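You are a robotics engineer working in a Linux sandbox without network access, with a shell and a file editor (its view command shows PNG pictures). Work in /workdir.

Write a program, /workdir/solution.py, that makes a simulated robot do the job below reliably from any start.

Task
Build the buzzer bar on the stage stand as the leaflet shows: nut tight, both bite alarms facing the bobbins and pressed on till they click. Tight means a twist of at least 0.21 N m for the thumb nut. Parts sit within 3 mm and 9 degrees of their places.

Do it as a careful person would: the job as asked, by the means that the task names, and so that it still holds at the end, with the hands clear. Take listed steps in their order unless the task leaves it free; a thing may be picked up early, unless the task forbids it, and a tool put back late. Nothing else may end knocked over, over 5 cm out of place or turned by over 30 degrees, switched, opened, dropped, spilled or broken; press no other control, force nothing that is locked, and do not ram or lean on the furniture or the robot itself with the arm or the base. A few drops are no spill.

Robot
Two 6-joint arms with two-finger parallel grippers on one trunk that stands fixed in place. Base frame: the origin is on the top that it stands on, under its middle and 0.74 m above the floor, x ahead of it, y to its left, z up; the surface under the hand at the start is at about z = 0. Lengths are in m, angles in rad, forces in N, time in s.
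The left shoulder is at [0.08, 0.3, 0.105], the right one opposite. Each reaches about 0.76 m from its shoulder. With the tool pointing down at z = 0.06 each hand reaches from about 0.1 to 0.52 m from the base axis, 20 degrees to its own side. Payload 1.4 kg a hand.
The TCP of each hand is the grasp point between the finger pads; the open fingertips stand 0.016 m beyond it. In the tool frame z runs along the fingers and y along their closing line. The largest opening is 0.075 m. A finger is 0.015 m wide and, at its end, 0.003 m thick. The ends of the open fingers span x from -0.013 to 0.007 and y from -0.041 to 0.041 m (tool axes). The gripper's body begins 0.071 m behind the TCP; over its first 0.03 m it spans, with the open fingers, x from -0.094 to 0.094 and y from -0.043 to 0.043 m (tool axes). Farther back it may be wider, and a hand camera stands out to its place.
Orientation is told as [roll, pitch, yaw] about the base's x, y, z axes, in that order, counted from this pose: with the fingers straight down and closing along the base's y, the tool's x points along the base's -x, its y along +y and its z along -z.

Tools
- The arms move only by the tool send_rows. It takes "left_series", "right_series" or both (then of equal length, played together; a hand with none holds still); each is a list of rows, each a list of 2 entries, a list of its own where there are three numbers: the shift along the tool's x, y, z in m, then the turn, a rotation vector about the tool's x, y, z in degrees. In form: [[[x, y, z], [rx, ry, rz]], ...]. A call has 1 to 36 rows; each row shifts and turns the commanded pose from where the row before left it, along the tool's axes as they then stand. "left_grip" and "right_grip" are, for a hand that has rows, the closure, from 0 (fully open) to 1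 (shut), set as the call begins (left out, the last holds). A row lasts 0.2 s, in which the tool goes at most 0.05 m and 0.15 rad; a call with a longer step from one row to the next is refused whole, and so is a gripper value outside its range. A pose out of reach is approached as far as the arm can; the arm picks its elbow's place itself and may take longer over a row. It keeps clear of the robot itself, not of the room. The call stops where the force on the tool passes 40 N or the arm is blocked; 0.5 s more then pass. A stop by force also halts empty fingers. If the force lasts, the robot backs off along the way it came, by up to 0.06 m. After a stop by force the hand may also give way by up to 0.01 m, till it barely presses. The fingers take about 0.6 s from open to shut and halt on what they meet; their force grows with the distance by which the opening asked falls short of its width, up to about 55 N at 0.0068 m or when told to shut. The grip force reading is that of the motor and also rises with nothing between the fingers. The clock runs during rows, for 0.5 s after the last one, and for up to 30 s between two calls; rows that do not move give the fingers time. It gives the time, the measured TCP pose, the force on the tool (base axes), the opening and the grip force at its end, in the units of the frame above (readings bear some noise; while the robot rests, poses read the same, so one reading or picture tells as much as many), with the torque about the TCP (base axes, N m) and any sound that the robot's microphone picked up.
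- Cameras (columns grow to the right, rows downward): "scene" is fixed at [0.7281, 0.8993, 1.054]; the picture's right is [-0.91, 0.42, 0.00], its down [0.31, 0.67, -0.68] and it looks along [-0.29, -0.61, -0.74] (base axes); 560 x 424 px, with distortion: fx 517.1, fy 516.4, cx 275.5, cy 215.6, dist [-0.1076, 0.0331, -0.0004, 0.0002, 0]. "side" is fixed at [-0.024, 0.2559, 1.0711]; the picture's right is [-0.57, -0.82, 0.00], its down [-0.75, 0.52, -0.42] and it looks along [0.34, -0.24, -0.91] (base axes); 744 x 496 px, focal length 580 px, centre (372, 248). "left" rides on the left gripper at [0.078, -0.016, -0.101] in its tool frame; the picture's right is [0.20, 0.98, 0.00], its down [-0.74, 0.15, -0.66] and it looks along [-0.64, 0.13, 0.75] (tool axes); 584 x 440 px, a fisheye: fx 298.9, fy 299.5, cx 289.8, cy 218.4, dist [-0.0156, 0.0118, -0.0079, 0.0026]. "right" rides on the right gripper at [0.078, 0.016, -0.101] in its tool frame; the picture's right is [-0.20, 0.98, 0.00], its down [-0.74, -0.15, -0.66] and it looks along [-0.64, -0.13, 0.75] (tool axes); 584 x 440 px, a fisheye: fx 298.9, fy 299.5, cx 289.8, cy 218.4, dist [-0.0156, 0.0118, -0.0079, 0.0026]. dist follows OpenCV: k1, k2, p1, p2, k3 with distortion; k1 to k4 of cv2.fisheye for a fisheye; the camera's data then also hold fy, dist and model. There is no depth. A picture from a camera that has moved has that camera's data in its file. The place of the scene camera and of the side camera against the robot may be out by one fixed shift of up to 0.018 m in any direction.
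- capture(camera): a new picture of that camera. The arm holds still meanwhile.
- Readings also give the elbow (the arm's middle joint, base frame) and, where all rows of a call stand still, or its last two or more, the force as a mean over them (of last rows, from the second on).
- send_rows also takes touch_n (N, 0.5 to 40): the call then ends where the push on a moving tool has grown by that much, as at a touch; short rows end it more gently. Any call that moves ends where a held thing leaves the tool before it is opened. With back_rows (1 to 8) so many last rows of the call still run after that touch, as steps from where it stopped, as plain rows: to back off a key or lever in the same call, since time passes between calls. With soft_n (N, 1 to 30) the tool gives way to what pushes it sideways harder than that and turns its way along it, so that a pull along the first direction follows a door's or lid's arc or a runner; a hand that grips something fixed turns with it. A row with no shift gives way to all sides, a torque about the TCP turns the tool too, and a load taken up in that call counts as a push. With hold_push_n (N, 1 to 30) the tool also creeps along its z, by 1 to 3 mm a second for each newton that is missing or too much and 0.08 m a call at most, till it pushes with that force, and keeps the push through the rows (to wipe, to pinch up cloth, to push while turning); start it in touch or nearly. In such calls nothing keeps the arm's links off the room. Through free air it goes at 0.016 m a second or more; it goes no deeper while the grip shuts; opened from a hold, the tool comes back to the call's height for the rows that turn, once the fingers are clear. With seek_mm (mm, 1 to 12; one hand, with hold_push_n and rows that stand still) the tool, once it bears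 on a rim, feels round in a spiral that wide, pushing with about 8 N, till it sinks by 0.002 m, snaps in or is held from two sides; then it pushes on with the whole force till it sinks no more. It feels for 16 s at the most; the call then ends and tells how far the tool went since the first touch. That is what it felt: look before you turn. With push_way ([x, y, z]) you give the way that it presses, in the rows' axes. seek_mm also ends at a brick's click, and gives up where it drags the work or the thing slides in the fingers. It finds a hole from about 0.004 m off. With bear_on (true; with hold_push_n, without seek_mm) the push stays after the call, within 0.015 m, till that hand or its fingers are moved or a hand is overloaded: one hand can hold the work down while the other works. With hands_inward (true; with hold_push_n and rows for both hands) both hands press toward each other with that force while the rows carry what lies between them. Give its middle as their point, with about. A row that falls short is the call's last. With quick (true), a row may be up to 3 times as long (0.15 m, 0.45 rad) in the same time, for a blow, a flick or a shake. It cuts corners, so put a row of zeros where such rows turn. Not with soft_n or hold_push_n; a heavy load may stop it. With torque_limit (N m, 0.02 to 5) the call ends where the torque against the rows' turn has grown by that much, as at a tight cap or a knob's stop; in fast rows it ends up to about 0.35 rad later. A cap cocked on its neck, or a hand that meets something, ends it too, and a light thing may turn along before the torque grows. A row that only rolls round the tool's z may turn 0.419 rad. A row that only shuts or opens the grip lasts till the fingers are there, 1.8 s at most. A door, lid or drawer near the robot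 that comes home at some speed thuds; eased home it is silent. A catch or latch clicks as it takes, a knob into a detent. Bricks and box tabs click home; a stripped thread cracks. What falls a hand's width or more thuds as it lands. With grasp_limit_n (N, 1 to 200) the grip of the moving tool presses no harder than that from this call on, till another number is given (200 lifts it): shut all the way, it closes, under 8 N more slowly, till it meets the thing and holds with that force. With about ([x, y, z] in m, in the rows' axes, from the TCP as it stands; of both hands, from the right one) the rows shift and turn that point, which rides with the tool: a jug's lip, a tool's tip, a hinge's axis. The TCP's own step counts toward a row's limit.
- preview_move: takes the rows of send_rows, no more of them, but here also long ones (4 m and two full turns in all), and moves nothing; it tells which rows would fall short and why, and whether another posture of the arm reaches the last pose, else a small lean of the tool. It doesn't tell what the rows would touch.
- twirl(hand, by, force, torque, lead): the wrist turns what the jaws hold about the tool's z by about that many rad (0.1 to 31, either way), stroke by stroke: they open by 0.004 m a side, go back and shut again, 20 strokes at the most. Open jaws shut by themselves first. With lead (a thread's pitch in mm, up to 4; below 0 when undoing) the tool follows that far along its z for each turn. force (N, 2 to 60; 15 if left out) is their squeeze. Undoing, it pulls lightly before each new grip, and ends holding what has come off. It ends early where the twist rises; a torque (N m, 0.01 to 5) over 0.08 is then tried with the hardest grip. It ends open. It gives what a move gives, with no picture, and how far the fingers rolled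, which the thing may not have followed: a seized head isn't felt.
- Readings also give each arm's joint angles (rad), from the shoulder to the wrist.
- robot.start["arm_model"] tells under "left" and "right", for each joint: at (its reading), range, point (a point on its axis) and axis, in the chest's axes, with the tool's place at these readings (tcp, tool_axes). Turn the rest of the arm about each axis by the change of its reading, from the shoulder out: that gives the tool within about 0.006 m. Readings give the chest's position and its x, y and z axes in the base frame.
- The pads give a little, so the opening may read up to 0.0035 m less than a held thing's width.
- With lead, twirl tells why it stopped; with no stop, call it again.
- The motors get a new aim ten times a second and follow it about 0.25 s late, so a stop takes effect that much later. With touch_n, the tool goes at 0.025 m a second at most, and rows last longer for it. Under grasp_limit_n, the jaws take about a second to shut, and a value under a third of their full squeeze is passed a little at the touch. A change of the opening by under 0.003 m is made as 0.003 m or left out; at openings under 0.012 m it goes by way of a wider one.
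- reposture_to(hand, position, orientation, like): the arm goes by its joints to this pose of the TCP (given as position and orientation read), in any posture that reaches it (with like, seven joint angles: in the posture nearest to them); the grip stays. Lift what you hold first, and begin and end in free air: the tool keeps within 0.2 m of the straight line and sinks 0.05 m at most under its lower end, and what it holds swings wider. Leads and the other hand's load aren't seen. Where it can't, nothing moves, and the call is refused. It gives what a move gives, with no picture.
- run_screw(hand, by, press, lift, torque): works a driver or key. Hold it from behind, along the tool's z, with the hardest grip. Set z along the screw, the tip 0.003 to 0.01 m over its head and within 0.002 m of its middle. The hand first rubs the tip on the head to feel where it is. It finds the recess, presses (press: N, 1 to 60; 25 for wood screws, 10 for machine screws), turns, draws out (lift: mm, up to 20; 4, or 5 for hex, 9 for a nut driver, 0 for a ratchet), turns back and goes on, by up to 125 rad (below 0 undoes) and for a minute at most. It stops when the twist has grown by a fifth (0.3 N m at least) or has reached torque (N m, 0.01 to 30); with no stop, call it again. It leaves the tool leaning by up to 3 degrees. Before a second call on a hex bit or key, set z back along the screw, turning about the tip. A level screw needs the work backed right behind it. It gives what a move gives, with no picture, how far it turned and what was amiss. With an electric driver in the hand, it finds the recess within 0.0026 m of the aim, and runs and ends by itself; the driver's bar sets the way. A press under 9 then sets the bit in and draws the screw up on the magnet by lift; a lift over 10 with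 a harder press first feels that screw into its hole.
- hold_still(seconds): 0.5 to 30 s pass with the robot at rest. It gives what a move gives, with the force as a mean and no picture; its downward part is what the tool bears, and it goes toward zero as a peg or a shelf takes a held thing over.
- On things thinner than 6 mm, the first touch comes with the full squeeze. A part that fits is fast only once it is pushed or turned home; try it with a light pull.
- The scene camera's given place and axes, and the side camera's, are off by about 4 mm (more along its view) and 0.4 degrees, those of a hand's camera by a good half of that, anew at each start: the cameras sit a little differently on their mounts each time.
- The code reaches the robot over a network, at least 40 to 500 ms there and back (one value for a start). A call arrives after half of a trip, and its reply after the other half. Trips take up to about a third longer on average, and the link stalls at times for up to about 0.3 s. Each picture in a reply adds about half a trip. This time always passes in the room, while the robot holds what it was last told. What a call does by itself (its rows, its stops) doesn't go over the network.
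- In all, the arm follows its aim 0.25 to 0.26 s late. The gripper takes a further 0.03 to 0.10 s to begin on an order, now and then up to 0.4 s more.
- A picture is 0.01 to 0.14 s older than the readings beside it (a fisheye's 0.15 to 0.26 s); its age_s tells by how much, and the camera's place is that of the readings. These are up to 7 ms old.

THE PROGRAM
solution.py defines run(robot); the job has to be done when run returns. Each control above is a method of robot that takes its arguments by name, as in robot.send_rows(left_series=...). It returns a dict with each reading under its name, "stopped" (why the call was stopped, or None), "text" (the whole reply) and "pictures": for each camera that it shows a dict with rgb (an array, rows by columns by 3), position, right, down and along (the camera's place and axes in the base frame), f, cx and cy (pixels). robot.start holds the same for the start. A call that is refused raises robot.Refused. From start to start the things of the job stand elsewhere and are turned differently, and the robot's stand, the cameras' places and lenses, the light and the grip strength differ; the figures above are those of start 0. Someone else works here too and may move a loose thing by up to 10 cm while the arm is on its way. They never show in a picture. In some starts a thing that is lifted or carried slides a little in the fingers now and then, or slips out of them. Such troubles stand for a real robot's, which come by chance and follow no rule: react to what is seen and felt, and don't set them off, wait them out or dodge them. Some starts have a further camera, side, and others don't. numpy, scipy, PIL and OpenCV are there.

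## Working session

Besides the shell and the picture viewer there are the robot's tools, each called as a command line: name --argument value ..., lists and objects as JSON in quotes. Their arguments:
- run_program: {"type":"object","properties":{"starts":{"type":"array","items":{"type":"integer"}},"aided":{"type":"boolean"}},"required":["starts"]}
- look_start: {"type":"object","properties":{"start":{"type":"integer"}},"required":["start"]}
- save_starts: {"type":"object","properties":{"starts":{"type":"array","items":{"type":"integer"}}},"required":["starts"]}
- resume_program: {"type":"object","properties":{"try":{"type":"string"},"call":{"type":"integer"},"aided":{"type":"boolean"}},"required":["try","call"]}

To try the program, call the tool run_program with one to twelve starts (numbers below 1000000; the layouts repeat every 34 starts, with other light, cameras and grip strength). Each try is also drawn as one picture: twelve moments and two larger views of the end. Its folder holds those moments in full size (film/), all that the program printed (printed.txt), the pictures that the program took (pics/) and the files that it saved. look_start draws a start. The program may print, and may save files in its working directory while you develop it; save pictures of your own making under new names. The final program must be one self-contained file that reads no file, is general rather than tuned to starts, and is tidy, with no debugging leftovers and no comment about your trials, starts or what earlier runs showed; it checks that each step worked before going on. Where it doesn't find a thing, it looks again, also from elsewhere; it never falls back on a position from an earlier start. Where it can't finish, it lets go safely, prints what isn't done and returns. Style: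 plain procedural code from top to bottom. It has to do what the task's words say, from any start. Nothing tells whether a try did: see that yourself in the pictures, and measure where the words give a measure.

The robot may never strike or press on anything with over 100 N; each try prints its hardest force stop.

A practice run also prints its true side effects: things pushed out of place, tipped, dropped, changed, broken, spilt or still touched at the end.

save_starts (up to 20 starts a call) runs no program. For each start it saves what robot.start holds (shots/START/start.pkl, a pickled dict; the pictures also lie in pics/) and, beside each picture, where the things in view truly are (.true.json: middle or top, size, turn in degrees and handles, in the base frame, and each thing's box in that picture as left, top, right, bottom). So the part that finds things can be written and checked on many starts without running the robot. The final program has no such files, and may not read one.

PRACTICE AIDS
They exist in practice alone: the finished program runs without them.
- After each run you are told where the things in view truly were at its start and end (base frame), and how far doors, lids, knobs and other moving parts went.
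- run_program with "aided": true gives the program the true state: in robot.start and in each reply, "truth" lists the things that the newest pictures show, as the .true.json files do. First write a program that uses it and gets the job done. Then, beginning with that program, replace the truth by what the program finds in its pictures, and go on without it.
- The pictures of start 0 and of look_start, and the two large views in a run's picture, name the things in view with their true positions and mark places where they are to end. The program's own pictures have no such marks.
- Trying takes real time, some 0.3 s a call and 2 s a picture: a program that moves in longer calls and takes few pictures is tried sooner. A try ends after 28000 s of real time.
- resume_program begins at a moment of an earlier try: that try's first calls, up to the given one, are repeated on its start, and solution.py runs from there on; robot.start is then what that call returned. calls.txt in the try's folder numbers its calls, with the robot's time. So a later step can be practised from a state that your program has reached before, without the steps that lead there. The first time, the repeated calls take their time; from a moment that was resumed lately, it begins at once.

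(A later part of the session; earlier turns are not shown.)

```bash
cd /workdir; cat src/g_look* src/h_track*; cat src/k_steps* src/m_run*
```

```text
# ---------------------------------------------------------------- choosing where to look from

CELLS = np.array([(x, y, 0.01) for x in np.arange(0, 0.75, 0.035) for y in np.arange(-0.56, 0.65, 0.035)])


def robot_bodies(world):
    return fixtures(world) + [body for arm in world["arms"].values() for body in arm_bodies(arm)]


def view_from(world, arm, picture):
    """Prepares a hand camera's picture that was taken where the arm now stands."""
    note_pose(world, arm, camera_pose(picture) @ inv(arm["mount"]))
    camera = camera_of(arm)
    view = make_view(picture, camera, robot_bodies(world))
    view.update(arm=arm, twist=arm_twist(world, arm, camera_of))
    return view


def snap(world, arm):
    return view_from(world, arm, world["robot"].capture(camera=arm["hand"])["pictures"][arm["hand"]])


def sight_mask(world, arm):
    """Where in its pictures a hand camera sees past its own open fingers."""
    if "mask" not in arm:
        picture = world["robot"].start["pictures"][arm["hand"]]
        free = make_view(picture, arm["mount"], hand_bodies(arm["hand"], np.eye(4), OPEN))["free"]
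        arm.update(picture=picture, mask=cv2.erode(np.float32(free > 1), np.ones((25, 25))))
    return arm["picture"], arm["mask"]


def sharpness(world, arm, cameras, points, enough, slope=0.65):
    """How well each camera pose shows each point, from 0 to 1; nearer than a distance or steeper than a slope adds nothing."""
    picture, mask = sight_mask(world, arm)
    at = carry(inv(cameras), points).astype(np.float32)
    distance = np.linalg.norm(at, axis=-1)
    steep = np.clip((cameras[:, None, 2, 3] - points[:, 2]) / distance / slope, 0, 1)
    return sample(mask, project(picture, at)) * np.minimum(enough / distance, 1) ** 2 * steep


def blockers_for(world, arm):
    """The bodies that can stand in the way of an arm's camera, besides its own."""
    bodies = [(t["shape"], pose_of(world, t)) for t in world["things"] if t["pose"] is not None and not t["holder"]]
    return bodies + arm_bodies(partner(world, arm)) + fixtures(world)


def unhidden(world, arm, camera, points):
    """Which of the points no other thing hides from a camera."""
    toward = points - camera[:3, 3]
    return cast(blockers_for(world, arm), camera[:3, 3], unit(toward))[0] > np.linalg.norm(toward, axis=1) - 0.05


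def spread_over(thing, count):
    """So many points, spread over a thing's edges."""
    edges = thing["shape"]["at"]
    return edges[np.linspace(0, len(edges) - 1, count).astype(int)]


def viewpoints(world, arm, points, worth, distances, count=1500):
    """Random joint readings from which a hand camera sees some of the points."""
    rng = world["rng"]
    picture, mask = sight_mask(world, arm)
    targets = points[rng.choice(len(points), count, p=worth / worth.sum())]
    toward = targets - arm_base(arm["hand"])
    tools = (rot_z(np.arctan2(toward[:, 1], toward[:, 0])) @ rot_y(math.pi - rng.uniform(-0.2, 1.0, count))
             @ rot_x(rng.normal(0, 0.35, count)) @ rot_z(rng.uniform(-2, 2, count)))
    cameras = tools @ lens_of(arm)
    pixels = np.argwhere(mask[:, 120:-120] > 0)[:, ::-1] + [120.0, 0]
    rays = rays_of(picture, pixels[rng.integers(len(pixels), size=count)]) * rng.uniform(*distances, (count, 1))
    tools[:, :3, 3] = targets - np.einsum("nij,nj->ni", cameras[:, :3, :3], rays) - cameras[:, :3, 3]
    q, margin = joints_to(arm, tools)
    return q[margin > 0.08]


def go_look(world, arms, points, gain, distances):
    """Takes one of the arms to where it sees best. The gain tells what a view of the points, as sharp as given, is worth."""
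    offers = []
    for arm in arms:
        q = viewpoints(world, arm, points, gain(np.ones(len(points))) + 1e-9, distances)
        if len(q):
            cameras = frames_of(arm, q)[6] @ lens_of(arm)
            sharp = sharpness(world, arm, cameras, points, distances[0])
            effort = 1 + 0.1 * np.abs(q - arm["q"]).max(1)
            best = np.argsort(-gain(sharp).sum(1) / effort)[:200]
            best = best[room(arm, q[best], scene_for(world, arm), OPEN) > WIDE][:8]
            offers += [(gain(sharp[k] * unhidden(world, arm, cameras[k], points)).sum() / effort[k], arm, q[k]) for k in best]
    for worth, arm, q in sorted(offers, key=lambda offer: -offer[0])[:4]:
        if worth > 0 and go(world, arm, q, OPEN):
            return arm
    return None


def rise(world, arm):
    """Lifts a hand straight up from where it stands at the start, and draws it in high above the things."""
    tool = tool_at(arm["hand"], arm["q"])
    swing = rot_z(arm["q"][0])
    lean = [shift(*tool[:3, 3] + UP * up) @ swing @ rot_y(-pitch) @ inv(swing) @ shift(*-tool[:3, 3]) @ tool
            for up, pitch in ((0.03, 0.08), (0.07, 0.25), (0.13, 0.45))]
    corners = [arm["q"], *joints_for(arm["hand"], np.array(lean))[0]]
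    corners += [np.r_[arm["q"][0], PARKED[1:]], parked(arm)]
    way = through(arm, corners)
    return follow(world, arm, way, np.full(len(way), 0.03), OPEN)


def parked(arm):
    return PARKED * [-SIDE[arm["hand"]], 1, 1, 1, 1, 1]


def scene_beside(world, arm, tools):
    """All that the other arm has to keep clear of while this one goes to some tool poses."""
    bodies = [(shape, pose, 0.01) for q in joints_to(arm, np.array(tools))[0] for shape, pose in arm_bodies(arm, q)]
    return joined(scene_for(world, partner(world, arm), other_arm=False), hulls(bodies))


def make_way(world, arm, tools):
    """Parks the other arm where it leaves room for this one at some tool poses."""
    other = partner(world, arm)
    spots = np.array([np.r_[swing * SIDE[other["hand"]], PARKED[1:]] for swing in (0.7, 1.1, 0.3, 1.5, -0.1, -0.5)])
    spare = room(other, spots, scene_beside(world, arm, tools))
    for k in np.argsort(0.002 * np.abs(spots[:, 0] - other["q"][0]) - np.minimum(spare, 0.04))[:4]:
        if np.abs(spots[k] - other["q"]).max() < 0.06 or go(world, other, spots[k]):
            return True
    return False


def watch(world, arm, tools):
    """Takes the other arm to where it sees this one's load from the side, and leaves room for it at some tool poses."""
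    other, thing, rng = partner(world, arm), arm["load"], world["rng"]
    pose, scene = pose_of(world, thing), scene_beside(world, arm, tools)
    points = carry(pose, spread_over(thing, 24))
    bodies = blockers_for(world, other)
    q = np.vstack([other["q"], viewpoints(world, other, points, np.ones(len(points)), (0.17, 0.45), 4000)])
    for scale in (0.0, 0.3, 0.2, 0.1):
        q = np.vstack([q] + [q + rng.normal(size=q.shape) * scale for _ in range(30 if scale else 0)])
        q = q[np.minimum(q - JOINT_LOW, JOINT_HIGH - q).min(1) > 0.08]
        q = q[room(other, q, scene, OPEN) > 0.025]
        if not len(q):
            return False
        cameras = frames_of(other, q)[6] @ lens_of(other)
        eyes = cameras[:, :3, 3]
        free = np.array([cast(bodies, point, unit(eyes - point))[0] > np.linalg.norm(eyes - point, axis=1) for point in points]).T
        across = np.cross(unit(pose[:3, 3] - eyes), unit(pose[:3, 3] - camera_of(arm)[:3, 3]))
        worth = (sharpness(world, other, cameras, points, 0.18, 0.3) * free).mean(1) * free.mean(1) * (across ** 2).sum(1)
        best = np.argsort(-worth / (1 + 0.2 * np.abs(q - other["q"]).max(1)))[:30]
        q, worth = q[best], worth[best]
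    LOG("watch", worth[0], free[best[0]].mean(), np.linalg.norm(across[best[0]]), np.linalg.norm(eyes[best[0]] - pose[:3, 3]))
    return any(worth[k] > 0.04 and go(world, other, q[k], OPEN) for k in range(0, len(q), 14))


# ---------------------------------------------------------------- keeping track of things that are known

def others_before(world, camera, thing):
    return [(other["shape"], inv(camera) @ pose_of(world, other)) for other in world["things"]
            if other["sure"] and other is not thing]


def showing(world, view, thing):
    """Which share of a thing lies in the free part of a picture, and how large it looks (pixels)."""
    at = carry(inv(camera_of(view["arm"])) @ pose_of(world, thing), thing["shape"]["at"][::7])
    pixels = project(view["picture"], at)
    free = sample(view["free"], pixels) > np.linalg.norm(at, axis=1)
    return free.mean(), np.ptp(pixels[free], axis=0).max() if free.any() else 0.0


def measure(world, view, shape, pose, twist, others, slack):
    """Fits a model to a picture, as far from its pose as the filter allows, and prepares the filter's lesson."""
    camera = camera_of(view["arm"])
    local = inv(camera) @ pose
    rows = adjoint(inv(camera @ shift(*local[:3, 3]))) @ (twist - view["twist"])
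    middle = carry(local, [shape["centre"]])[0]
    pixel = np.linalg.norm(middle) / view["picture"]["f"]
    blur = 0.35 * pixel / shape["size"]
    noise = np.diag([0.3 * pixel + slack[0]] * 3 + [blur + slack[1]] * 3) ** 2
    noise[:3, :3] += (blur ** 2 + slack[2] ** 2) * np.outer(middle, middle)
    lever = adjoint(shift(*middle - local[:3, 3]))
    noise = lever @ noise @ lever.T
    root = root_of(rows @ world["cov"] @ rows.T + noise)
    fit = fit_model(view, shape, local, others, root, world["rng"])
    if fit:
        whiten = np.linalg.inv(root)
        soften = np.linalg.inv(3 * np.eye(6) + fit["facts"] @ whiten @ noise @ whiten.T)
        fit.update(lesson=(whiten @ rows, soften @ fit["facts"], soften @ fit["pull"]),
                   scatter=np.linalg.norm(pixel_slopes(view["picture"], local, [shape["centre"]])[1][0] @ root, 2))
    return fit


def sight(world, view, thing):
    others = others_before(world, camera_of(view["arm"]), thing)
    fit = measure(world, view, thing["shape"], pose_of(world, thing), twist_of(world, thing), others, thing["slack"])
    if fit:
        up = camera_of(view["arm"])[2, :3] if thing["fallen"] else None
        fit["agreement"], fit["colour"] = agreement(view, thing["shape"], fit["pose"], others, up)
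        fit["facing"] = facing(view, fit["pose"], others) if "alarm" in thing["name"] else 0.0
    return fit


def check_fingers(world, view):
    """Learns how the camera sits on the hand, from where it sees the open fingers."""
    arm = view["arm"]
    whole = dict(view, free=np.full_like(view["free"], 9))
    fit = measure(world, whole, OPEN_TIPS, tool_of(arm), arm_twist(world, arm, tool_of), [], (0.0, DEG, 0.0))
    if fit and fit["share"] > 0.4:
        learn(world, *fit["lesson"])
    return fit


# ---------------------------------------------------------------- the leaflet's steps
# Each: the part, the step whose part bears it, its place on that part, how far above that the post ends,
# and how far above it the part stops till it is turned or pressed home (mm).

STEPS = [
    ("bar", None, (0, 0, 62), 29, 0),
    ("nut", None, (0, 0, 76), 15, 8),
    ("arm", 0, (-85, -30, 14), 30, 0),
    ("arm", 0, (85, -30, 14), 30, 0),
    ("ears", 0, (-85, -30, 22.3), 21.7, 1),
    ("ears", 0, (85, -30, 22.3), 21.7, 1),
    ("red alarm", 0, (-85, -30, 30.4), 13.6, 3),
    ("blue alarm", 0, (85, -30, 30.4), 13.6, 3),
    ("red bobbin", 2, (0, -58, 8), 20, 0),
    ("blue bobbin", 3, (0, -58, 8), 20, 0),
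]
HOVER = 0.014


def build(world):
    """Does the leaflet's steps in their order, and checks the whole set at the end. Tells what is left undone."""
    if not get_ready(world):
        return ["the whole set; not found: " + ", ".join(t["name"] for t in world["things"] if not t["sure"])]
    steps = assign_parts(world)
    clear_site(world, steps)
    for number, step in enumerate(steps):
        if not do_step(world, step, steps):
            return [later["part"]["name"] for later in steps[number:]]
    undone, since = [], world["looks"]
    for step in steps:
        thing = step["part"]
        if not confirm(world, step, since):
            if "bobbin" in thing["name"]:
                thing.update(seat=None, sure=False, sights=0, fallen=True)
            if thing["seat"] or not do_step(world, step, steps):
                undone.append(thing["name"] + " (not seen in its place)")
    return undone


def stand_down(world):
    """Puts down whatever is still held and takes both hands clear."""
    for arm in world["arms"].values():
        if holding(world, arm):
            put_down(world, arm)
    for arm in world["arms"].values():
        go(world, arm, parked(arm))


def run(robot):
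    world = new_world(robot)
    try:
        undone = build(world)
    except robot.Refused as refusal:
        undone = [f"the rest of the set, since a move was refused: {refusal}"]
    stand_down(world)
    print("Not done: " + "; ".join(undone) if undone else "The buzzer bar is built.")
```

```bash
cd /workdir; cat src/i_find*
```

```text
# ---------------------------------------------------------------- finding things whose place is not known

BEARINGS = 16
ELEVATIONS = np.array([25, 42, 60, 80]) * DEG
INSIDE, AROUND = 44, 28


def likenesses(name, rest):
    """From each of many directions: points that show on a thing lying this way, points just round it, and their paints."""
    sort = KINDS[name]
    if ("likeness", rest) not in sort:
        shape, pose, rng, sets = sort["shape"], sort["rests"][rest], np.random.default_rng(0), []
        middle = carry(pose, [shape["centre"]])[0]
        grid = np.linspace(-1, 1, 64) * (1.1 * shape["size"] + 0.008)
        flat = np.stack(np.meshgrid(grid, grid), -1).reshape(-1, 2)
        for elevation, bearing in itertools.product(ELEVATIONS, np.arange(BEARINGS) * 2 * math.pi / BEARINGS):
            axes = (rot_z(bearing) @ rot_y(-elevation))[:3, :3]
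            eye = middle + axes[:, 0] * (0.3 + shape["size"])
            rays = unit(middle + flat @ axes[:, 1:].T - eye)
            depth, paint, _ = cast([(shape, pose)], eye, rays)
            away, (rows, columns) = distance_transform_edt(paint.reshape(64, 64) == 0, grid[1] - grid[0], return_indices=True)
            depth = depth.reshape(64, 64)[rows, columns].ravel()
            chance = (paint > 0) * np.bincount(paint)[paint] ** -0.5
            if rest >= sort["usual"]:
                chance[(paint == STEEL) & (mirrored((shape, pose), eye, rays)[:, 2] < 0)] *= 0.05
            ring = np.flatnonzero(np.abs(away.ravel() - 0.003 - 0.06 * shape["size"]) < 0.035 * shape["size"] + 0.001)
            order = np.argsort(paint, kind="stable")
            chosen = order[np.searchsorted(np.cumsum(chance[order]) / chance.sum(), (np.arange(INSIDE) + 0.5) / INSIDE)]
            chosen = np.r_[chosen, rng.choice(ring, AROUND, replace=False)]
            sets.append(np.c_[eye + rays[chosen] * depth[chosen, None], paint[chosen]])
        sort["likeness", rest] = np.array(sets, np.float32)
    return sort["likeness", rest]


def likeness_for(sets, eye, places):
    """For a thing at each of some places (x, y, yaw), the set of points for the direction that it is seen from."""
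    toward = eye[:2] - places[:, :2]
    bearing = np.round((np.arctan2(toward[:, 1], toward[:, 0]) - places[:, 2]) * BEARINGS / (2 * math.pi)).astype(int)
    elevation = np.abs(np.arctan2(eye[2] - sets[..., 2].mean(), np.hypot(*toward.T))[:, None] - ELEVATIONS).argmin(1)
    return sets[elevation * BEARINGS + bearing % BEARINGS]


def rate_places(view, camera, sets, clues, places):
    points = likeness_for(sets, camera[:3, 3], places)
    poses = rot_z(places[:, 2])
    poses[:, :2, 3] = places[:, :2]
    pixels = project(view["picture"], carry((inv(camera) @ poses).astype(np.float32), points[..., :3]))
    columns, rows = np.moveaxis(np.clip(pixels + 0.5, 0, np.array(clues.shape[:0:-1]) - 1).astype(int), -1, 0)
    marks = clues[points[..., 3].astype(int), rows, columns]
    return 0.62 * marks[:, :INSIDE].mean(1) + 0.38 * marks[:, INSIDE:].mean(1)


def on_bench(places, name):
    reach = np.min([np.linalg.norm(places[:, :2] - arm_base(hand)[:2], axis=1) for hand in HANDS], axis=0)
    if name == "leaflet":
        facing = (unit([0.15, 0.1] - places[:, :2]) * np.c_[np.sin(places[:, 2]), -np.cos(places[:, 2])]).sum(1)
        return (reach < 0.8) & (places[:, 0] > 0.3) & (facing > 0.6)
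    return (reach < 0.72) & (places[:, 0] > -0.04) & (np.abs(places[:, 1]) < 0.72)


def candidates(world, view, clues, name, rest):
    """The most likely places (x, y, yaw) of a sort of thing in a picture, from random tries that are then refined."""
    rng, camera, sets, size = world["rng"], camera_of(view["arm"]), likenesses(name, rest), KINDS[name]["shape"]["size"]
    tries = []
    for paint in np.unique(sets[..., :INSIDE, 3]).astype(int):
        marked = cv2.blur(np.float32(clues[paint] > 0.5), (31, 31))
        rows, columns = np.nonzero((clues[paint] > 0.5) & view["bench"])
        if len(rows):
            chance = 1 / (marked[rows, columns] + 0.05) ** 1.5
            some = rng.choice(len(rows), min(6000 if name == "arm" else 1500, 40 * len(rows)), p=chance / chance.sum())
            ways = rays_of(view["picture"], np.c_[columns[some], rows[some]].astype(float)) @ camera[:3, :3].T
            points = sets[:, :INSIDE][sets[:, :INSIDE, 3] == paint]
            points, yaws = points[rng.integers(len(points), size=len(some))], rng.uniform(-math.pi, math.pi, len(some))
            hits = camera[:3, 3] + ways * ((points[:, 2] - camera[2, 3]) / np.minimum(ways[:, 2], -1e-3))[:, None]
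            tries.append(np.c_[hits[:, :2] - np.einsum("nij,nj->ni", rot_z(yaws)[:, :2, :2], points[:, :2]), yaws])
    places = np.vstack(tries + [np.zeros((0, 3))])
    for scale, keep in ((0.16, 24), (0.09, 12), (0.05, 6), (0.03, 4), (0, 4)):
        places = places[on_bench(places, name)]
        if not len(places):
            return []
        marks, best = rate_places(view, camera, sets, clues, places), []
        for k in np.argsort(-marks)[:300]:
            apart = np.linalg.norm(places[best, :2] - places[k, :2], axis=1) / size
            apart += np.abs(wrap(places[best, 2] - places[k, 2], 2 * math.pi / (1 if rest else KINDS[name]["turns"])))
            if len(best) < keep and (apart > 0.7).all():
                best.append(k)
        found = [(marks[k], places[k]) for k in best]
        jitter = rng.normal(size=(len(best), 50, 3)) * [scale * size, scale * size, 2 * scale]
        places = (places[best, None] + jitter * (np.arange(50) > 0)[:, None]).reshape(-1, 3)
    return found


def lay(world, thing, rest, place, twist, eye, spread, propped=False):
    """Sets a thing on the table at a place (x, y, yaw). It shares the doubt of a frame, as seen from an eye."""
    pose = level(*place[:2], 0, place[2]) @ thing["rests"][rest]
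    foot = shift(*carry(pose, [thing["shape"]["centre"]])[0])
    slide = adjoint(inv(foot)) @ twist
    ray = foot[:3, 3] - eye
    slide[:3] -= np.outer(ray / ray[2], slide[2])
    slide[3:5] = 0
    toppled = rest >= thing["usual"]
    play = (3.5, 7, 6) if propped else (1.0, 2.5, 2.5) if toppled else (2.5, 6, 3) if rest else (0.2, 0.3, 0.15)
    spread = np.r_[spread, spread, np.array(play) * [MM, DEG, DEG], 7 * DEG]
    thing["fallen"] = propped or toppled
    put(world, thing, pose, spread, foot @ rot_z(place[2]), adjoint(foot) @ slide)


def twins(thing, poses):
    return poses[..., None, :, :] @ rot_z(np.arange(thing["turns"]) * 2 * math.pi / thing["turns"])


def rest_of(thing, pose):
    """The way of lying that a pose is nearest to, and the twin of the pose that lies so."""
    poses = twins(thing, pose)
    alike = poses[:, 2, :3] @ np.array([rest[2, :3] for rest in thing["rests"]]).T
    twin, rest = np.unravel_index(np.argmax(alike), alike.shape)
    return rest, poses[twin]


def ground(world, thing):
    """Tells the filter that a fallen thing lies flat on the table or, if it seems to be propped, only touches it."""
    (rest, pose), points = rest_of(thing, thing["pose"]), thing["shape"]["points"]
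    feet = carry(pose, points[carry(thing["rests"][rest], points)[:, 2] < 0.001])
    if np.abs(feet[:, 2]).max() > 0.0045:
        feet = carry(pose, points[[carry(pose, points)[:, 2].argmin()]])
    if feet[:, 2].min() < 0.0045:
        rows = np.array([[0, 0, 1, y, -x, 0] for x, y, _ in feet]) @ twist_of(world, thing)
        weight = 12 / MM ** 2 / len(feet)
        learn(world, rows, weight * np.eye(len(feet)), -weight * feet[:, 2])


def try_place(world, view, name, rest, place, propped):
    """Fits the model at a likely place, with the spare thing of the filter standing in for it."""
    probe = world["probe"]
    probe.update(KINDS[name], name=name)
    lay(world, probe, rest, place, view["twist"], camera_of(view["arm"])[:3, 3], 0.002 + 0.06 * probe["shape"]["size"], propped)
    return sight(world, view, probe)


def clues_left(world, view):
    """The evidence for each paint in the pixels that neither the robot nor a known thing accounts for."""
    camera = camera_of(view["arm"])
    taken = np.uint8(view["free"] < 1)
    for shape, pose in others_before(world, camera, None):
        for corners in carry(pose, shape["corners"]):
            if corners[:, 2].min() > 0:
                edges = (corners[:, None] + np.linspace(0, 1, 5)[:, None, None, None] * (corners - corners[:, None])).reshape(-1, 3)
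                cv2.fillConvexPoly(taken, cv2.convexHull(np.int32(project(view["picture"], edges))), 1)
    ways = pixel_rays(view["picture"], 4) @ camera[:3, :3].T
    sheet = [(leaflet["shape"], leaflet["pose"]) for leaflet in named(world, "leaflet") if leaflet["sure"]]
    paper = np.uint8(cast(sheet, camera[:3, 3], ways.reshape(-1, 3))[1] > 0).reshape(ways.shape[:2])
    taken |= cv2.resize(cv2.dilate(paper, np.ones((3, 3))), taken.shape[::-1], interpolation=cv2.INTER_NEAREST)
    ground = camera[:2, 3] + ways[..., :2] * (camera[2, 3] / np.maximum(-ways[..., 2:], 1e-3))
    near = np.uint8(np.linalg.norm(ground - [0.36, 0.05], axis=-1) < 0.7)
    view["bench"] = cv2.resize(near, taken.shape[::-1], interpolation=cv2.INTER_NEAREST) > 0
    return evidence(view) * (cv2.dilate(taken, np.ones((3, 3))) == 0)


def clarity(name, mark, fit, leniency):
    """Above zero for a fit that is good enough to tell a thing from scratch, a little below for one worth another look."""
    sort = KINDS[name]
    if fit is None or fit["seen"] < 0.45 or fit["length"] < 30:
        return -1.0
    if fit["colour"] < 0.2 and np.isin(sort["shape"]["paint"], (RED, BLUE)).any():
        return -1.0
    margin = fit["share"] - sort["clear"] + 0.3 * min(mark - 0.55, 0.2) + 0.3 * min(fit["agreement"] - 0.5, 0)
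    whole = fit["seen"] > 0.65 - 2 * leniency and fit["bare"] > 0.55 - 2 * leniency and fit["length"] > sort["least"]
    return margin if whole else min(margin, -0.1)


def stands_free(world, view, clues, shape, pose):
    """Whether a shape at a pose in the camera's frame is neither inside a known thing nor just a part of its picture."""
    bodies = [(thing["shape"], pose_of(world, thing)) for thing in world["things"] if thing["sure"]] + fixtures(world)
    gap = gaps(shape, camera_of(view["arm"]) @ pose[None], hulls([(*body, 0.0) for body in bodies]))[0]
    return gap > -0.008 and (sample(clues[0], project(view["picture"], carry(pose, shape["at"]))) != 0).mean() > 0.35


def best_offer(world, view, clues, lost):
    """The way of lying and the place that show one of some lost things of a sort best in a picture, if any does.
    A thing that was known before, or is long in the finding, may have fallen over or be propped on another."""
    offers, name, sort = [], lost[0]["name"], lost[0]
    upset = world["leniency"] > 0 or any(thing["pose"] is not None for thing in lost)
    fell = any(thing["fallen"] for thing in lost)
    for rest in range(len(sort["rests"]) if upset else sort["usual"]):
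        rarity = 0.06 * (rest >= sort["steady"]) + 0.1 * (rest >= sort["usual"] and not fell)
        for (mark, place), propped in itertools.product(candidates(world, view, clues, name, rest), {False, upset}):
            fit = try_place(world, view, name, rest, place, propped) if mark > 0.33 else None
            margin = clarity(name, mark, fit, world["leniency"]) - 0.06 * propped
            if margin > -0.14 and stands_free(world, view, clues, sort["shape"], fit["pose"]):
                clear = margin > -world["leniency"]
                rank = clear + mark + fit["share"] + 0.2 * fit["facing"] - 0.002 * fit["step"] @ fit["step"] - rarity - 0.1 * propped
                offers.append(dict(rank=rank, clear=clear, place=place, fit=fit, probe=dict(world["probe"]), cov=world["cov"].copy()))
    return max(offers, key=lambda offer: offer["rank"], default=None)


def discover(world, view):
    """Looks in a picture for the things whose place is unknown or in doubt, the large ones first."""
    probe, clues = world["probe"], None
    for name in KINDS:
        lost = [thing for thing in named(world, name) if not thing["sure"] and not thing["holder"]]
        while lost:
            clues = clues_left(world, view) if clues is None else clues
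            offer = best_offer(world, view, clues, lost)
            if offer is None:
                break
            lost.sort(key=lambda thing: 0.15 if thing["pose"] is None else np.linalg.norm(thing["pose"][:2, 3] - offer["place"][:2]))
            LOG("found" if offer["clear"] else "hint", name, offer["place"], offer["probe"]["pose"][2, :3], offer["rank"], offer["fit"])
            if not offer["clear"]:
                lost[0]["hint"] = carry(camera_of(view["arm"]) @ offer["fit"]["pose"], spread_over(lost[0], 16))
                break
            probe.update(offer["probe"])
            world["cov"] = offer["cov"]
            learn(world, *offer["fit"]["lesson"])
            thing, clues = lost.pop(0), None
            put(world, thing, probe["pose"], np.zeros(6), np.eye(4), twist_of(world, probe))
            thing.update(sights=worth_of(thing, offer["fit"]) - 0.7 * probe["fallen"], last=world["looks"],
                         fallen=probe["fallen"], hint=None, facing=offer["fit"]["facing"])


def worth_of(thing, fit):
    """How much a sight counts toward being certain of a thing."""
    return fit["seen"] * min(1.0, 1.5 * fit["bare"]) * min(1.0, (max(0.28, 2 * thing["shape"]["size"]) / np.linalg.norm(fit["pose"][:3, 3])) ** 2)


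def doubt(thing, amount):
    """Counts a look that failed to show a thing against it. One that was hardly ever seen is then given up."""
    thing["sights"] -= amount
    if thing["sights"] < -1.0:
        thing.update(sure=False, sights=0, pose=None if thing["name"] == "leaflet" else thing["pose"])


def merit_of(thing, fit):
    """About zero for a clear sight, far below where the thing is not there."""
    return fit["share"] - thing["clear"] + 0.15 * (min(fit["agreement"], 0.7) - 0.5) + min(fit["colour"], 0)


def wider_sight(world, view, thing, fit):
    """A better fit than the given one, if giving the thing more play brings one; the filter then keeps that play."""
    cov, strained = world["cov"].copy(), np.linalg.norm(fit["step"]) > 4.5
    loosen(world, thing, *play_of(thing, 3.5))
    wider = sight(world, view, thing)
    if wider and merit_of(thing, wider) > max(merit_of(thing, fit) + (-0.01 if strained else 0.07), -0.2):
        LOG("   shifted", thing["name"], fit)
        return wider
    world["cov"] = cov
    return None


def follow_thing(world, view, thing, wary):
    """Checks a thing in a picture that should show it. A hand's camera learns nothing new from a load that sits as before.
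    If it is wary, a wide search counts only where it ends in a clear sight of long edges; else it tells how wide (pixels)."""
    part, size = showing(world, view, thing)
    fit = sight(world, view, thing) if part > 0.15 and size > 12 else None
    if fit is None:
        return 0.0
    arm, known, wider, wide = view["arm"], thing["sure"] and thing["sights"] > 2, None, fit["scatter"] > 6
    if wary and wide and (fit["length"] < 12 * min(fit["scatter"], 22) or merit_of(thing, fit) < -0.04):
        LOG("   unclear", thing["name"], thing["sure"], fit["scatter"], merit_of(thing, fit), fit)
        return fit["scatter"]
    fixed = known and thing["name"] in ("leaflet", "stand")
    if thing["sure"] and not fixed and part > 0.35:
        if arm["load"] is thing or merit_of(thing, fit) < -0.1 or np.linalg.norm(fit["step"]) > 4.5:
            wider = wider_sight(world, view, thing, fit)
    fit = wider or fit
    merit, least = merit_of(thing, fit), -0.03 if not thing["sure"] else -0.12 if wide else -0.33 if known else -0.2
    if merit > (least if part > 0.5 else least / 2) and (part > 0.25 or known):
        if wider or arm["load"] is not thing or not arm["studied"]:
            learn(world, *fit["lesson"])
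        arm["studied"] = arm["studied"] or arm["load"] is thing
        thing.update(sure=True, sights=thing["sights"] + worth_of(thing, fit), last=world["looks"],
                     facing=min(thing["facing"] + fit["facing"], 2.0))
    elif part > 0.6 and fit["seen"] > 0.6 and fit["length"] > 40:
        thing["sure"] = bool(fixed or thing["holder"] or thing["seat"])
    elif thing["name"] == "leaflet" and not fixed and part > 0.3 and merit < -0.2:
        doubt(thing, 0.7)
    LOG("   seen" if just_seen(world, thing) else "   vague", thing["name"], thing["sure"], part, size, merit, fit["scatter"], fit)
    return 0.0


def play_of(thing, scale):
    """How far, along and about which axes, a thing can shift where it is: in the fingers, on a post or on the table."""
    if thing["holder"]:
        return scale * np.r_[np.array([1.5, 0.2, 1.5]) * MM, np.array([0.6, 4, 0.6]) * DEG], shift(0, 0, 0.008)
    if thing["seat"]:
        return scale * np.r_[np.array([0.15, 0.15, 0.5]) * MM, np.array([0.7, 0.7, 1]) * DEG], thing["pose"]
    rise, lean = (1.0, 2.0) if thing["fallen"] else (0.05, 0.1)
    return scale * np.r_[np.array([1.5, 1.5, rise]) * MM, np.array([lean, lean, 3]) * DEG], shift(*thing["pose"][:3, 3])


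def look(world, arm):
    """Takes a picture, checks all the things that it should show, and looks in it for those that are missing."""
    view = snap(world, arm)
    world["looks"] += 1
    LOG("look", world["looks"], arm["hand"])
    if arm["opening"] > OPEN - 0.001 and arm["checks"] < 5:
        check_fingers(world, view)
        arm["checks"] += 1
    known = sorted((thing for thing in world["things"] if thing["pose"] is not None), key=lambda thing: -thing["sights"])
    unclear = [(follow_thing(world, view, thing, True), thing) for thing in known]
    if any(just_seen(world, thing) for thing in known) or all(scatter < 15 or not thing["sure"] for scatter, thing in unclear):
        for scatter, thing in unclear:
            if scatter:
                follow_thing(world, view, thing, False)
        discover(world, view)
    LOGVIEW(world, view)


def just_seen(world, thing):
    return thing["last"] == world["looks"]


def chances(world, missing):
    """For each cell of the table, how likely it is that one of the missing things lies there."""
    stand, leaflet = named(world, "stand")[0], named(world, "leaflet")[0]
    odds = 1.0 * (np.linalg.norm(CELLS[:, :2] - (stand["pose"][:2, 3] if stand["sure"] else [0.34, 0.06]), axis=1) < 0.45)
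    if leaflet["sure"]:
        x, y, _ = carry(inv(leaflet["pose"]), CELLS).T
        across, depth = (0.48, 0.62) if stand["sure"] else (0.35, 0.5)
        x = x - (inv(leaflet["pose"]) @ stand["pose"])[0, 3] if stand["sure"] else x
        odds = np.maximum(0.3 * odds, np.exp(-(x / across) ** 4 - (y / depth) ** 8)) * ((y < -0.11) | ((y < 0) & (np.abs(x) > 0.22)))
    odds = odds * on_bench(CELLS, "stand")
    return sum(odds if thing["pose"] is None else
               0.1 * odds + 3 * np.exp(-(np.linalg.norm(CELLS[:, :2] - thing["pose"][:2, 3], axis=1) / 0.12) ** 4) for thing in missing)


def survey(world, wanted, views):
    """Looks from place after place till the wanted things are found and each is seen well. Tells whether they are.
    The longer it takes, the less clear a sight has to be."""
    seen, arms = np.zeros(len(CELLS)), [arm for arm in world["arms"].values() if not arm["load"]]
    for count in range(0 if overdue(world) else views):
        missing = [thing for thing in wanted if not thing["sure"]]
        hinted = [thing for thing in missing if thing["hint"] is not None]
        vague = [thing for thing in wanted if thing["sure"] and thing["sights"] < 1.5 and thing["name"] != "leaflet"]
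        unseen = [thing["name"] for thing in missing if thing["pose"] is None]
        distances = (0.27, 0.4) if (unseen and count < 9) or any(name in UNSEEN for name in unseen) else (0.2, 0.3)
        world["leniency"], checked = float(np.clip(0.005 * (count - 7), 0, 0.08)), []
        if hinted and count % 2 and (count > 4 or not unseen):
            distances = np.maximum(distances, np.array([1.5, 2.2]) * hinted[0]["shape"]["size"])
            arm = go_look(world, arms, np.vstack([thing["hint"] for thing in hinted]), lambda sharp: sharp ** 2, distances)
            for thing in hinted:
                thing["hint"] = None
        elif missing and not (vague and count > 6 and count % 3 == 0):
            odds = chances(world, missing)
            arm = go_look(world, arms, CELLS, lambda sharp: np.maximum(sharp - seen, 0) * odds, distances)
        elif vague:
            middles = np.array([carry(thing["pose"], [thing["shape"]["centre"]])[0] for thing in vague])
            arm, checked = go_look(world, arms, middles, lambda sharp: sharp ** 2, np.maximum(distances, (0.22, 0.3))), vague
        else:
            break
        if arm:
            look(world, arm)
            camera = camera_of(arm)
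            sharp = sharpness(world, arm, camera[None], CELLS, distances[0])[0] * unhidden(world, arm, camera, CELLS)
            seen = 0.95 * (seen + (1 - seen) * sharp)
        for thing in () if arm and any(just_seen(world, thing) for thing in checked) else checked:
            doubt(thing, 0.6)
    world["leniency"] = 0.0
    for thing in wanted:
        if thing["sure"] and thing["fallen"]:
            ground(world, thing)
    return all(thing["sure"] for thing in wanted)
```

```bash
cd /workdir; cat src/j_grips*
```

```text
# ---------------------------------------------------------------- ways to hold the things

def grips(point, width, yaws, pitches, effort, seats=True, depth=3, askew=((0, 0),), most=math.pi):
    """Tool poses in a thing's frame that pinch it at a point (mm), from above or pitched about the closing line,
    which lies along y at yaw 0. The point lies at a depth past the TCP, or as deep as the table lets it.
    Askew grips are off the square by turns about the tool's x and z. Grips that don't seat, or that are pitched
    by more than the most, only bring a thing nearer."""
    found = []
    for yaw, pitch, (lean, twist) in itertools.product(*(np.array(angles) * DEG for angles in (yaws, pitches, askew))):
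        sin, cos = math.sin(pitch), math.cos(pitch)
        low = 16 - (point[2] - 1.2 - 5.3 * abs(sin)) / cos if cos > 0.3 else 0
        pad = shift(-5 * sin * MM * (low > depth), 0, -max(low, depth) * MM)
        found.append(dict(pose=level(*np.array(point) * MM, yaw) @ rot_y(-pitch) @ DOWN @ rot_x(lean) @ rot_z(twist) @ pad,
                          width=width * MM * (1 + 0.4 * math.hypot(lean, twist)), seats=seats and abs(pitch) < most, askew=math.hypot(lean, twist),
                          effort=effort + (1.0 if low > depth else 0.6) * sin ** 2 + 6 * math.hypot(lean, twist)))
    return found


def toppled_grips(name, tilt, point, width, askew=((0, 0),)):
    """Grips across a thing that lies tilted (degrees about x, then y), at a point in its own frame."""
    rest = lying(KINDS[name]["shape"], *tilt)
    found = grips(carry(rest, [np.array(point) * MM])[0] / MM, width, (90, 270), range(-60, 61, 15), 1.0, False, 7, askew)
    return [dict(grip, pose=inv(rest) @ grip["pose"]) for grip in found]


def all_grips():
    leaning, steep, round_about, across = range(-45, 46, 5), range(-114, 115, 6), range(-140, 141, 7), (90, 270)
    bar = grips((0, 0, 6.4), 28.6, (0, 180), leaning, 0)
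    for s in (-1, 1):
        bar += grips((85 * s, -30, 30), 9.8, across, leaning[::2], 1.5, False)
        bar += grips((40 * s, -12.4, 6.4), 12.8, (-27.7 * s, 180 - 27.7 * s), leaning[::2], 0.5, False)
    arm = grips((0, 0, 3.4), 25.6, across, leaning, 0) + grips((0, -30, 3.4), 9.4, across, leaning[::2], 0.5, False)
    arm += grips((0, -58, 3.4), 18.8, [y + a for y in across for a in (-45, -22, 0, 22, 45)], leaning[::2], 0.8, False)
    arm += [grip for x in (-13, 13) for grip in grips((x, 0, 3.4), 25.6, (0, 180), leaning[::2], 2.0, False)]
    for s in (-1, 1):
        for point, width in (((-7 * s, 0, 3.8), 7.3), ((0, -23, 3.5), 5.4), ((0, -38, 3.5), 5.4)):
            arm += toppled_grips("arm", (0, 90 * s), point, width, [(0, 0), (20, 0), (-20, 0)])
    arm += toppled_grips("arm", (-164, 0), (0, -27, 3.5), 9.4) + toppled_grips("arm", (-164, 0), (0, -58, 4), 18.6)
    ears = [grip for z in (40, 65, 90) for grip in grips((0, 24, z), 41.2, across, range(-56, 57, 7), z / 200)]
    for s in (-1, 1):
        ears += grips((18 * s, 24, 80), 5.2, (0, 180), range(-56, 57, 14), 1.5, False)
        ears += [grip for z in (45, 85) for grip in grips((18 * s, 24, z), 5.2, (0, 180), steep, 2.5, False, 9)]
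    ears += [grip for z in (25, 65, 88) for grip in grips((0, 24, z), 41.2, across, steep, 1.5, False, 12)]
    ears += grips((0, -2, 3.4), 25.4, across, steep, 1.5, False, 10) + grips((0, 21, 3.4), 47, across, steep, 1.5, False, 10)
    alarm = [grip for z in (28, 40, 52) for grip in grips((0, 0, z), 41.4, across, round_about, abs(z - 40) / 100, most=1.0)]
    alarm += [grip for z in (24, 40, 56) for grip in grips((0, 6, z), 41.4, across, round_about[::2], 0.5, False, 10)]
    alarm += grips((0, 2, 7), 21.4, across, round_about[::2], 1.2, False, 10)
    alarm += grips((0, 5, 40), 41.4, across, range(-135, 136, 15), 0.3, False, 10,
                   [(a * k, b * k) for a in (-12, 0, 12) for b in (-12, 0, 12) for k in (1, 1.8) if a or b])
    alarm += grips((0, 0, 26), 27.4, (0, 180), round_about, 1.5, False, 8) + grips((0, 0, 57), 27.4, (0, 180), round_about, 2.0, False, 10)
    bobbin = grips((0, 0, 17), 19.2, (0,), round_about, 0) + grips((0, 0, 15), 19.2, (0,), range(-90, 91, 4), 0.5, depth=11)
    nut = grips((0, 0, 6.5), 29.4, (0,), leaning, 0) + toppled_grips("nut", (0, 90), (-6, 0, 5.9), 11.4)
    return {"bar": bar, "arm": arm, "ears": ears, "nut": nut,
            "red alarm": alarm, "blue alarm": alarm, "red bobbin": bobbin, "blue bobbin": bobbin}


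GRIPS = all_grips()
STAND_OFF = 0.04
LIFT = 0.02
REGRIP = 1.2
SITE = model([block("table", -125, 125, -115, 45, 0, 100, edges=False)])
SLACKS = (0.022, 0.014, 0.009)


def loose_parts(world):
    return [thing for thing in world["things"] if thing["name"] in GRIPS and not thing["seat"] and not thing["holder"]]


def rests_for(world, thing):
    """The ways in which a thing may be put down. One that has fallen over may be left lying for a while."""
    rest = rest_of(thing, pose_of(world, thing))[0]
    return [thing["rests"][k] for k in (*range(thing["steady"]), *({rest, thing["usual"]} if rest >= thing["usual"] else ()))]


def backed(tools, distance):
    """Tool poses drawn back from a grip, along the fingers and, unless one of them is under the other, as much upward."""
    out = tools.copy()
    out[..., :3, 3] += distance * unit(UP * np.clip(1.5 - 2 * np.abs(tools[..., 2, 1:2]), 0, 1) - tools[..., :3, 2])
    return out


def lifted(poses, height):
    return shift(0, 0, height) @ poses


def strains(arm, thing, choice, poses, rise):
    """How hard it is for an arm to hold a thing, to lift it by so much and to draw back empty:
    for each of some poses that differ only in place and yaw, for each of their twins, and for each of a choice of grips."""
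    tools = twins(thing, poses)[:, :, None] @ np.array([grip["pose"] for grip in choice])
    first, costs = tools[0].reshape(-1, 4, 4), np.full(tools.shape[:3], np.inf)
    lowest = np.min([heights(FINGERS[1], first), heights(PALMS[arm["hand"]], first) - 0.008], axis=0)
    open_to = np.broadcast_to((lowest > -0.001).reshape(tools.shape[1:3]), costs.shape)
    tools = tools[open_to]
    margin = np.min([joints_to(arm, at)[1] for at in (tools, backed(tools, STAND_OFF), lifted(tools, rise))], axis=0)
    costs[open_to] = np.where(margin > 0.05, 0.03 / np.maximum(margin - 0.02, 0.01), np.inf)
    return costs


def elbow_room(arm, others, thing, pose, grip, rise):
    """The room round a hand that takes or leaves a thing at a pose, and the opening that leaves the most.
    What lies just under the fingertips only has to stay untouched."""
    tool = pose @ grip["pose"]
    around = others if thing["holder"] else joined(others, hulls([(thing["shape"], lifted(pose, 0.005), -0.005)]))
    empty = joints_to(arm, np.array([tool] + [backed(lifted(tool, 0.005), d) for d in np.linspace(0, STAND_OFF, 4)]))[0]
    full = joints_to(arm, np.array([tool, lifted(tool, 0.005), lifted(tool, rise / 2), lifted(tool, rise)]))[0]

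    def least(q, scene, opening):
        spare = room(arm, q, scene, opening, floor=np.r_[0.001, [FAR] * (len(q) - 1)])
        return spare[1:].min() if spare[0] > (-0.002 if thing["holder"] else 0.0003) else -1

    best = (-1, OPEN)
    for slack in SLACKS:
        if slack / 2 + 0.004 > best[0]:
            best = max(best, (min(least(empty, around, grip["width"] + slack), slack / 2 + 0.004), grip["width"] + slack))
    return best[0] > 0 and min(best[0], least(full, others, grip["width"])), best[1]


def setbacks(arm, thing, tools):
    """A cost for tool poses like those in which an arm has failed with a thing."""
    costs = np.zeros(len(tools))
    for hand, failed in thing["failures"]:
        between = inv(failed) @ tools
        alike = (np.linalg.norm(between[:, :3, 3], axis=1) < 0.03) & (np.trace(between, axis1=1, axis2=2) > 3.85)
        costs += 0.7 * alike * (hand == arm["hand"])
    return costs


def holds(world, thing, pose, rise, seating=False, more=()):
    """For each arm and grip, or for those that hold it now, the best way to hold a thing at a pose or at one of its twins."""
    found, arms, choice = [], list(world["arms"].values()), GRIPS[thing["name"]]
    if thing["holder"]:
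        arms = [world["arms"][thing["holder"]]]
        choice = [dict(arms[0]["grip"], pose=inv(thing["pose"]), effort=0)]
    for arm in arms:
        others = scene_for(world, arm, [thing], other_arm=False, more=more)
        others["pads"] -= thing["give"]
        for grip, costs in zip(choice, strains(arm, thing, choice, pose[None], rise)[0].T):
            costs = costs + setbacks(arm, thing, twins(thing, pose) @ grip["pose"])
            best = dict(cost=np.inf, arm=arm, grip=grip)
            for k in np.argsort(costs)[:12]:
                if costs[k] < best["cost"] - 0.25 and (grip["seats"] or not seating):
                    spare, opening = elbow_room(arm, others, thing, twins(thing, pose)[k], grip, rise)
                    cost = costs[k] + 0.002 / (spare - 0.001) - 0.14 if spare > 0.002 else np.inf
                    if cost < best["cost"]:
                        best.update(cost=cost, pose=twins(thing, pose)[k], opening=opening)
            found.append(best)
    return found


def costs_of(found):
    return np.array([hold["cost"] + hold["grip"]["effort"] / 2 for hold in found])


def free_places(world, thing, rest):
    """Random poses in which a thing would rest like this on the table near the stand, as clear of all else as can be had."""
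    rng, stand = world["rng"], named(world, "stand")[0]["pose"]
    count = 1500 if thing["turns"] == 1 else 300 if rest[2, 2] > 0.9 else 600
    poses = rot_z(rng.uniform(-math.pi, math.pi, count))
    spots = np.c_[rng.uniform(-0.4, 0.4, count), rng.uniform(-0.3, 0.12, count), np.zeros(count)]
    poses[:, :2, 3] = carry(stand, spots)[:, :2]
    poses = poses[(poses[:, 0, 3] > 0.1) & (np.abs(poses[:, 1, 3]) < 0.42)] @ rest
    hemmed = [(other["shape"], other["pose"], 0.08) for other in loose_parts(world) if other["give"] and other is not thing]
    spare = gaps(thing["shape"], poses, scene_for(world, world["arms"]["left"], [thing], False, [(SITE, stand, 0.0)] + hemmed))
    return poses[spare >= min(0.03, np.percentile(spare, 94))]


def strains_at(world, thing, places):
    """For each of some arrays of poses on the table, all in one: how hard each arm finds each grip."""
    arms, choice = world["arms"].values(), GRIPS[thing["name"]]
    costs = np.vstack([np.hstack([strains(arm, thing, choice, poses, LIFT).min(1) for arm in arms]) for poses in places])
    return costs + [grip["effort"] / 2 for _ in arms for grip in choice]


def plan_righting(world, thing, takes):
    """A move that leaves a flat part, which lies on its side or back, rolled so far that it tips to the next better way of lying.
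    That takes a square grip; with any other the part is left as it lies, in the open."""
    square = np.where([take["grip"]["askew"] for take in takes], np.inf, costs_of(takes))
    choices = [([lying(thing["shape"], 0, s * roll) for s in (-1, 1)], square) for roll in (25, 35, 45, 110, 125)
               if math.cos(roll * DEG) > thing["pose"][2, 2] + 0.3 and square.min() < np.inf]
    for rests, before in choices + [([thing["rests"][rest_of(thing, thing["pose"])[0]]], costs_of(takes))]:
        places = [lifted(free_places(world, thing, rest), 0.007) for rest in rests]
        for place in np.vstack(places)[np.argsort((strains_at(world, thing, places) + before).min(1))[:5]]:
            drops = holds(world, thing, place, LIFT)
            costs = before + costs_of(drops)
            if costs.min() < np.inf:
                return takes[costs.argmin()], drops[costs.argmin()], False
    return None


def plan_rake(world, thing, count=8000):
    """The arm, and the ends of a stroke along the table, by which its shut fingers push a thing farthest into the open."""
    rng, shape, pose, offers = world["rng"], thing["shape"], thing["pose"], []
    lanes = shift(*carry(pose, [shape["centre"]])[0, :2]) @ rot_z(rng.uniform(-math.pi, math.pi, count))
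    leans = rot_z(rng.uniform(-math.pi, math.pi, count)) @ rot_y(rng.uniform(0, 1.35, count))
    tools = lanes @ leans @ rot_z(rng.uniform(-math.pi, math.pi, count)) @ DOWN @ shift(0, 0, -0.016)
    tools[:, 2, 3] += 0.002 - np.minimum(heights(FINGERS[1], tools), heights(FINGERS[-1], tools))
    behind, ahead = rng.uniform(0.015, shape["size"] + 0.02, count), rng.uniform(0.03, 0.08, count)
    strokes, slid = np.repeat(tools[:, None], 6, 1), np.tile(pose, (count, 6, 1, 1))
    strokes[..., :3, 3] += np.linspace(-behind, ahead, 6).T[..., None] * lanes[:, None, :3, 0]
    slid[..., :3, 3] += np.linspace(0.008, ahead + 0.015, 6).T[..., None] * lanes[:, None, :3, 0]
    strokes = np.concatenate([backed(strokes[:, :1], STAND_OFF), strokes, backed(strokes[:, -1:], STAND_OFF)], 1)
    for arm in world["arms"].values():
        q, margin = joints_to(arm, strokes)
        others = scene_for(world, arm, [thing], False)
        others["pads"] -= thing["give"] / 2
        some = np.flatnonzero((margin.min(1) > 0.08) & (leans[:, 0, 2] < 0.45))
        some = some[gaps(shape, slid[some].reshape(-1, 4, 4), others).reshape(-1, 6).min(1) > 0]
        some = some[room(arm, q[some, :2].reshape(-1, 6), hulls([(shape, pose, 0.0)]), 0.0).reshape(-1, 2).min(1) > 0.002]
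        spare = room(arm, q[some].reshape(-1, 6), others, 0.0, floor=FAR).reshape(-1, 8).min(1)
        site = joined(others, hulls([(SITE, named(world, "stand")[0]["pose"], 0.0)]))
        worth = gaps(shape, slid[some, -1], site) + 5 * np.minimum(spare, 0.008)
        offers += [(w, arm, strokes[k, 1], strokes[k, -2]) for w, k in zip(worth[spare > 0.001], some[spare > 0.001])]
    return max(offers, key=lambda offer: offer[0])[1:] if offers else None


def plan_for(world, thing, goal, rise, aside=False):
    """The next move on a thing's way to its seat: straight there, or to a place where it can be gripped anew.
    Gives how to take it, how to leave it, and whether that is at the seat."""
    takes, leaves = holds(world, thing, thing["pose"], LIFT), holds(world, thing, goal, rise, True)
    before, after = costs_of(takes), costs_of(leaves)
    if before.min() == np.inf:
        return None
    if aside:
        after = np.minimum(after, 5)
    if thing["name"] in ("arm", "nut") and thing["pose"][2, 2] < 0.5:
        return plan_righting(world, thing, takes)
    k = np.argmin(before + after)
    bound = np.inf if aside else before[k] + after[k]
    best = (takes[k], leaves[k], True) if bound < np.inf else None
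    if bound < REGRIP + 0.8:
        return best
    places = [free_places(world, thing, rest) for rest in rests_for(world, thing)]
    there, holding = strains_at(world, thing, places), after
    for _ in range(3):
        onward = (there + holding).min(1) + REGRIP
        holding = np.minimum(after, (there + onward[:, None]).min(0))
    totals, places = (there + before).min(1) + onward, np.vstack(places)
    for p in np.argsort(totals)[:8]:
        if totals[p] < bound - 0.3:
            drops = holds(world, thing, places[p], LIFT)
            first, second = before + costs_of(drops), holding + costs_of(drops)
            k = np.argmin(first)
            if first[k] + second.min() + REGRIP < bound:
                bound, best = first[k] + second.min() + REGRIP, (takes[k], drops[k], False)
    return best
```

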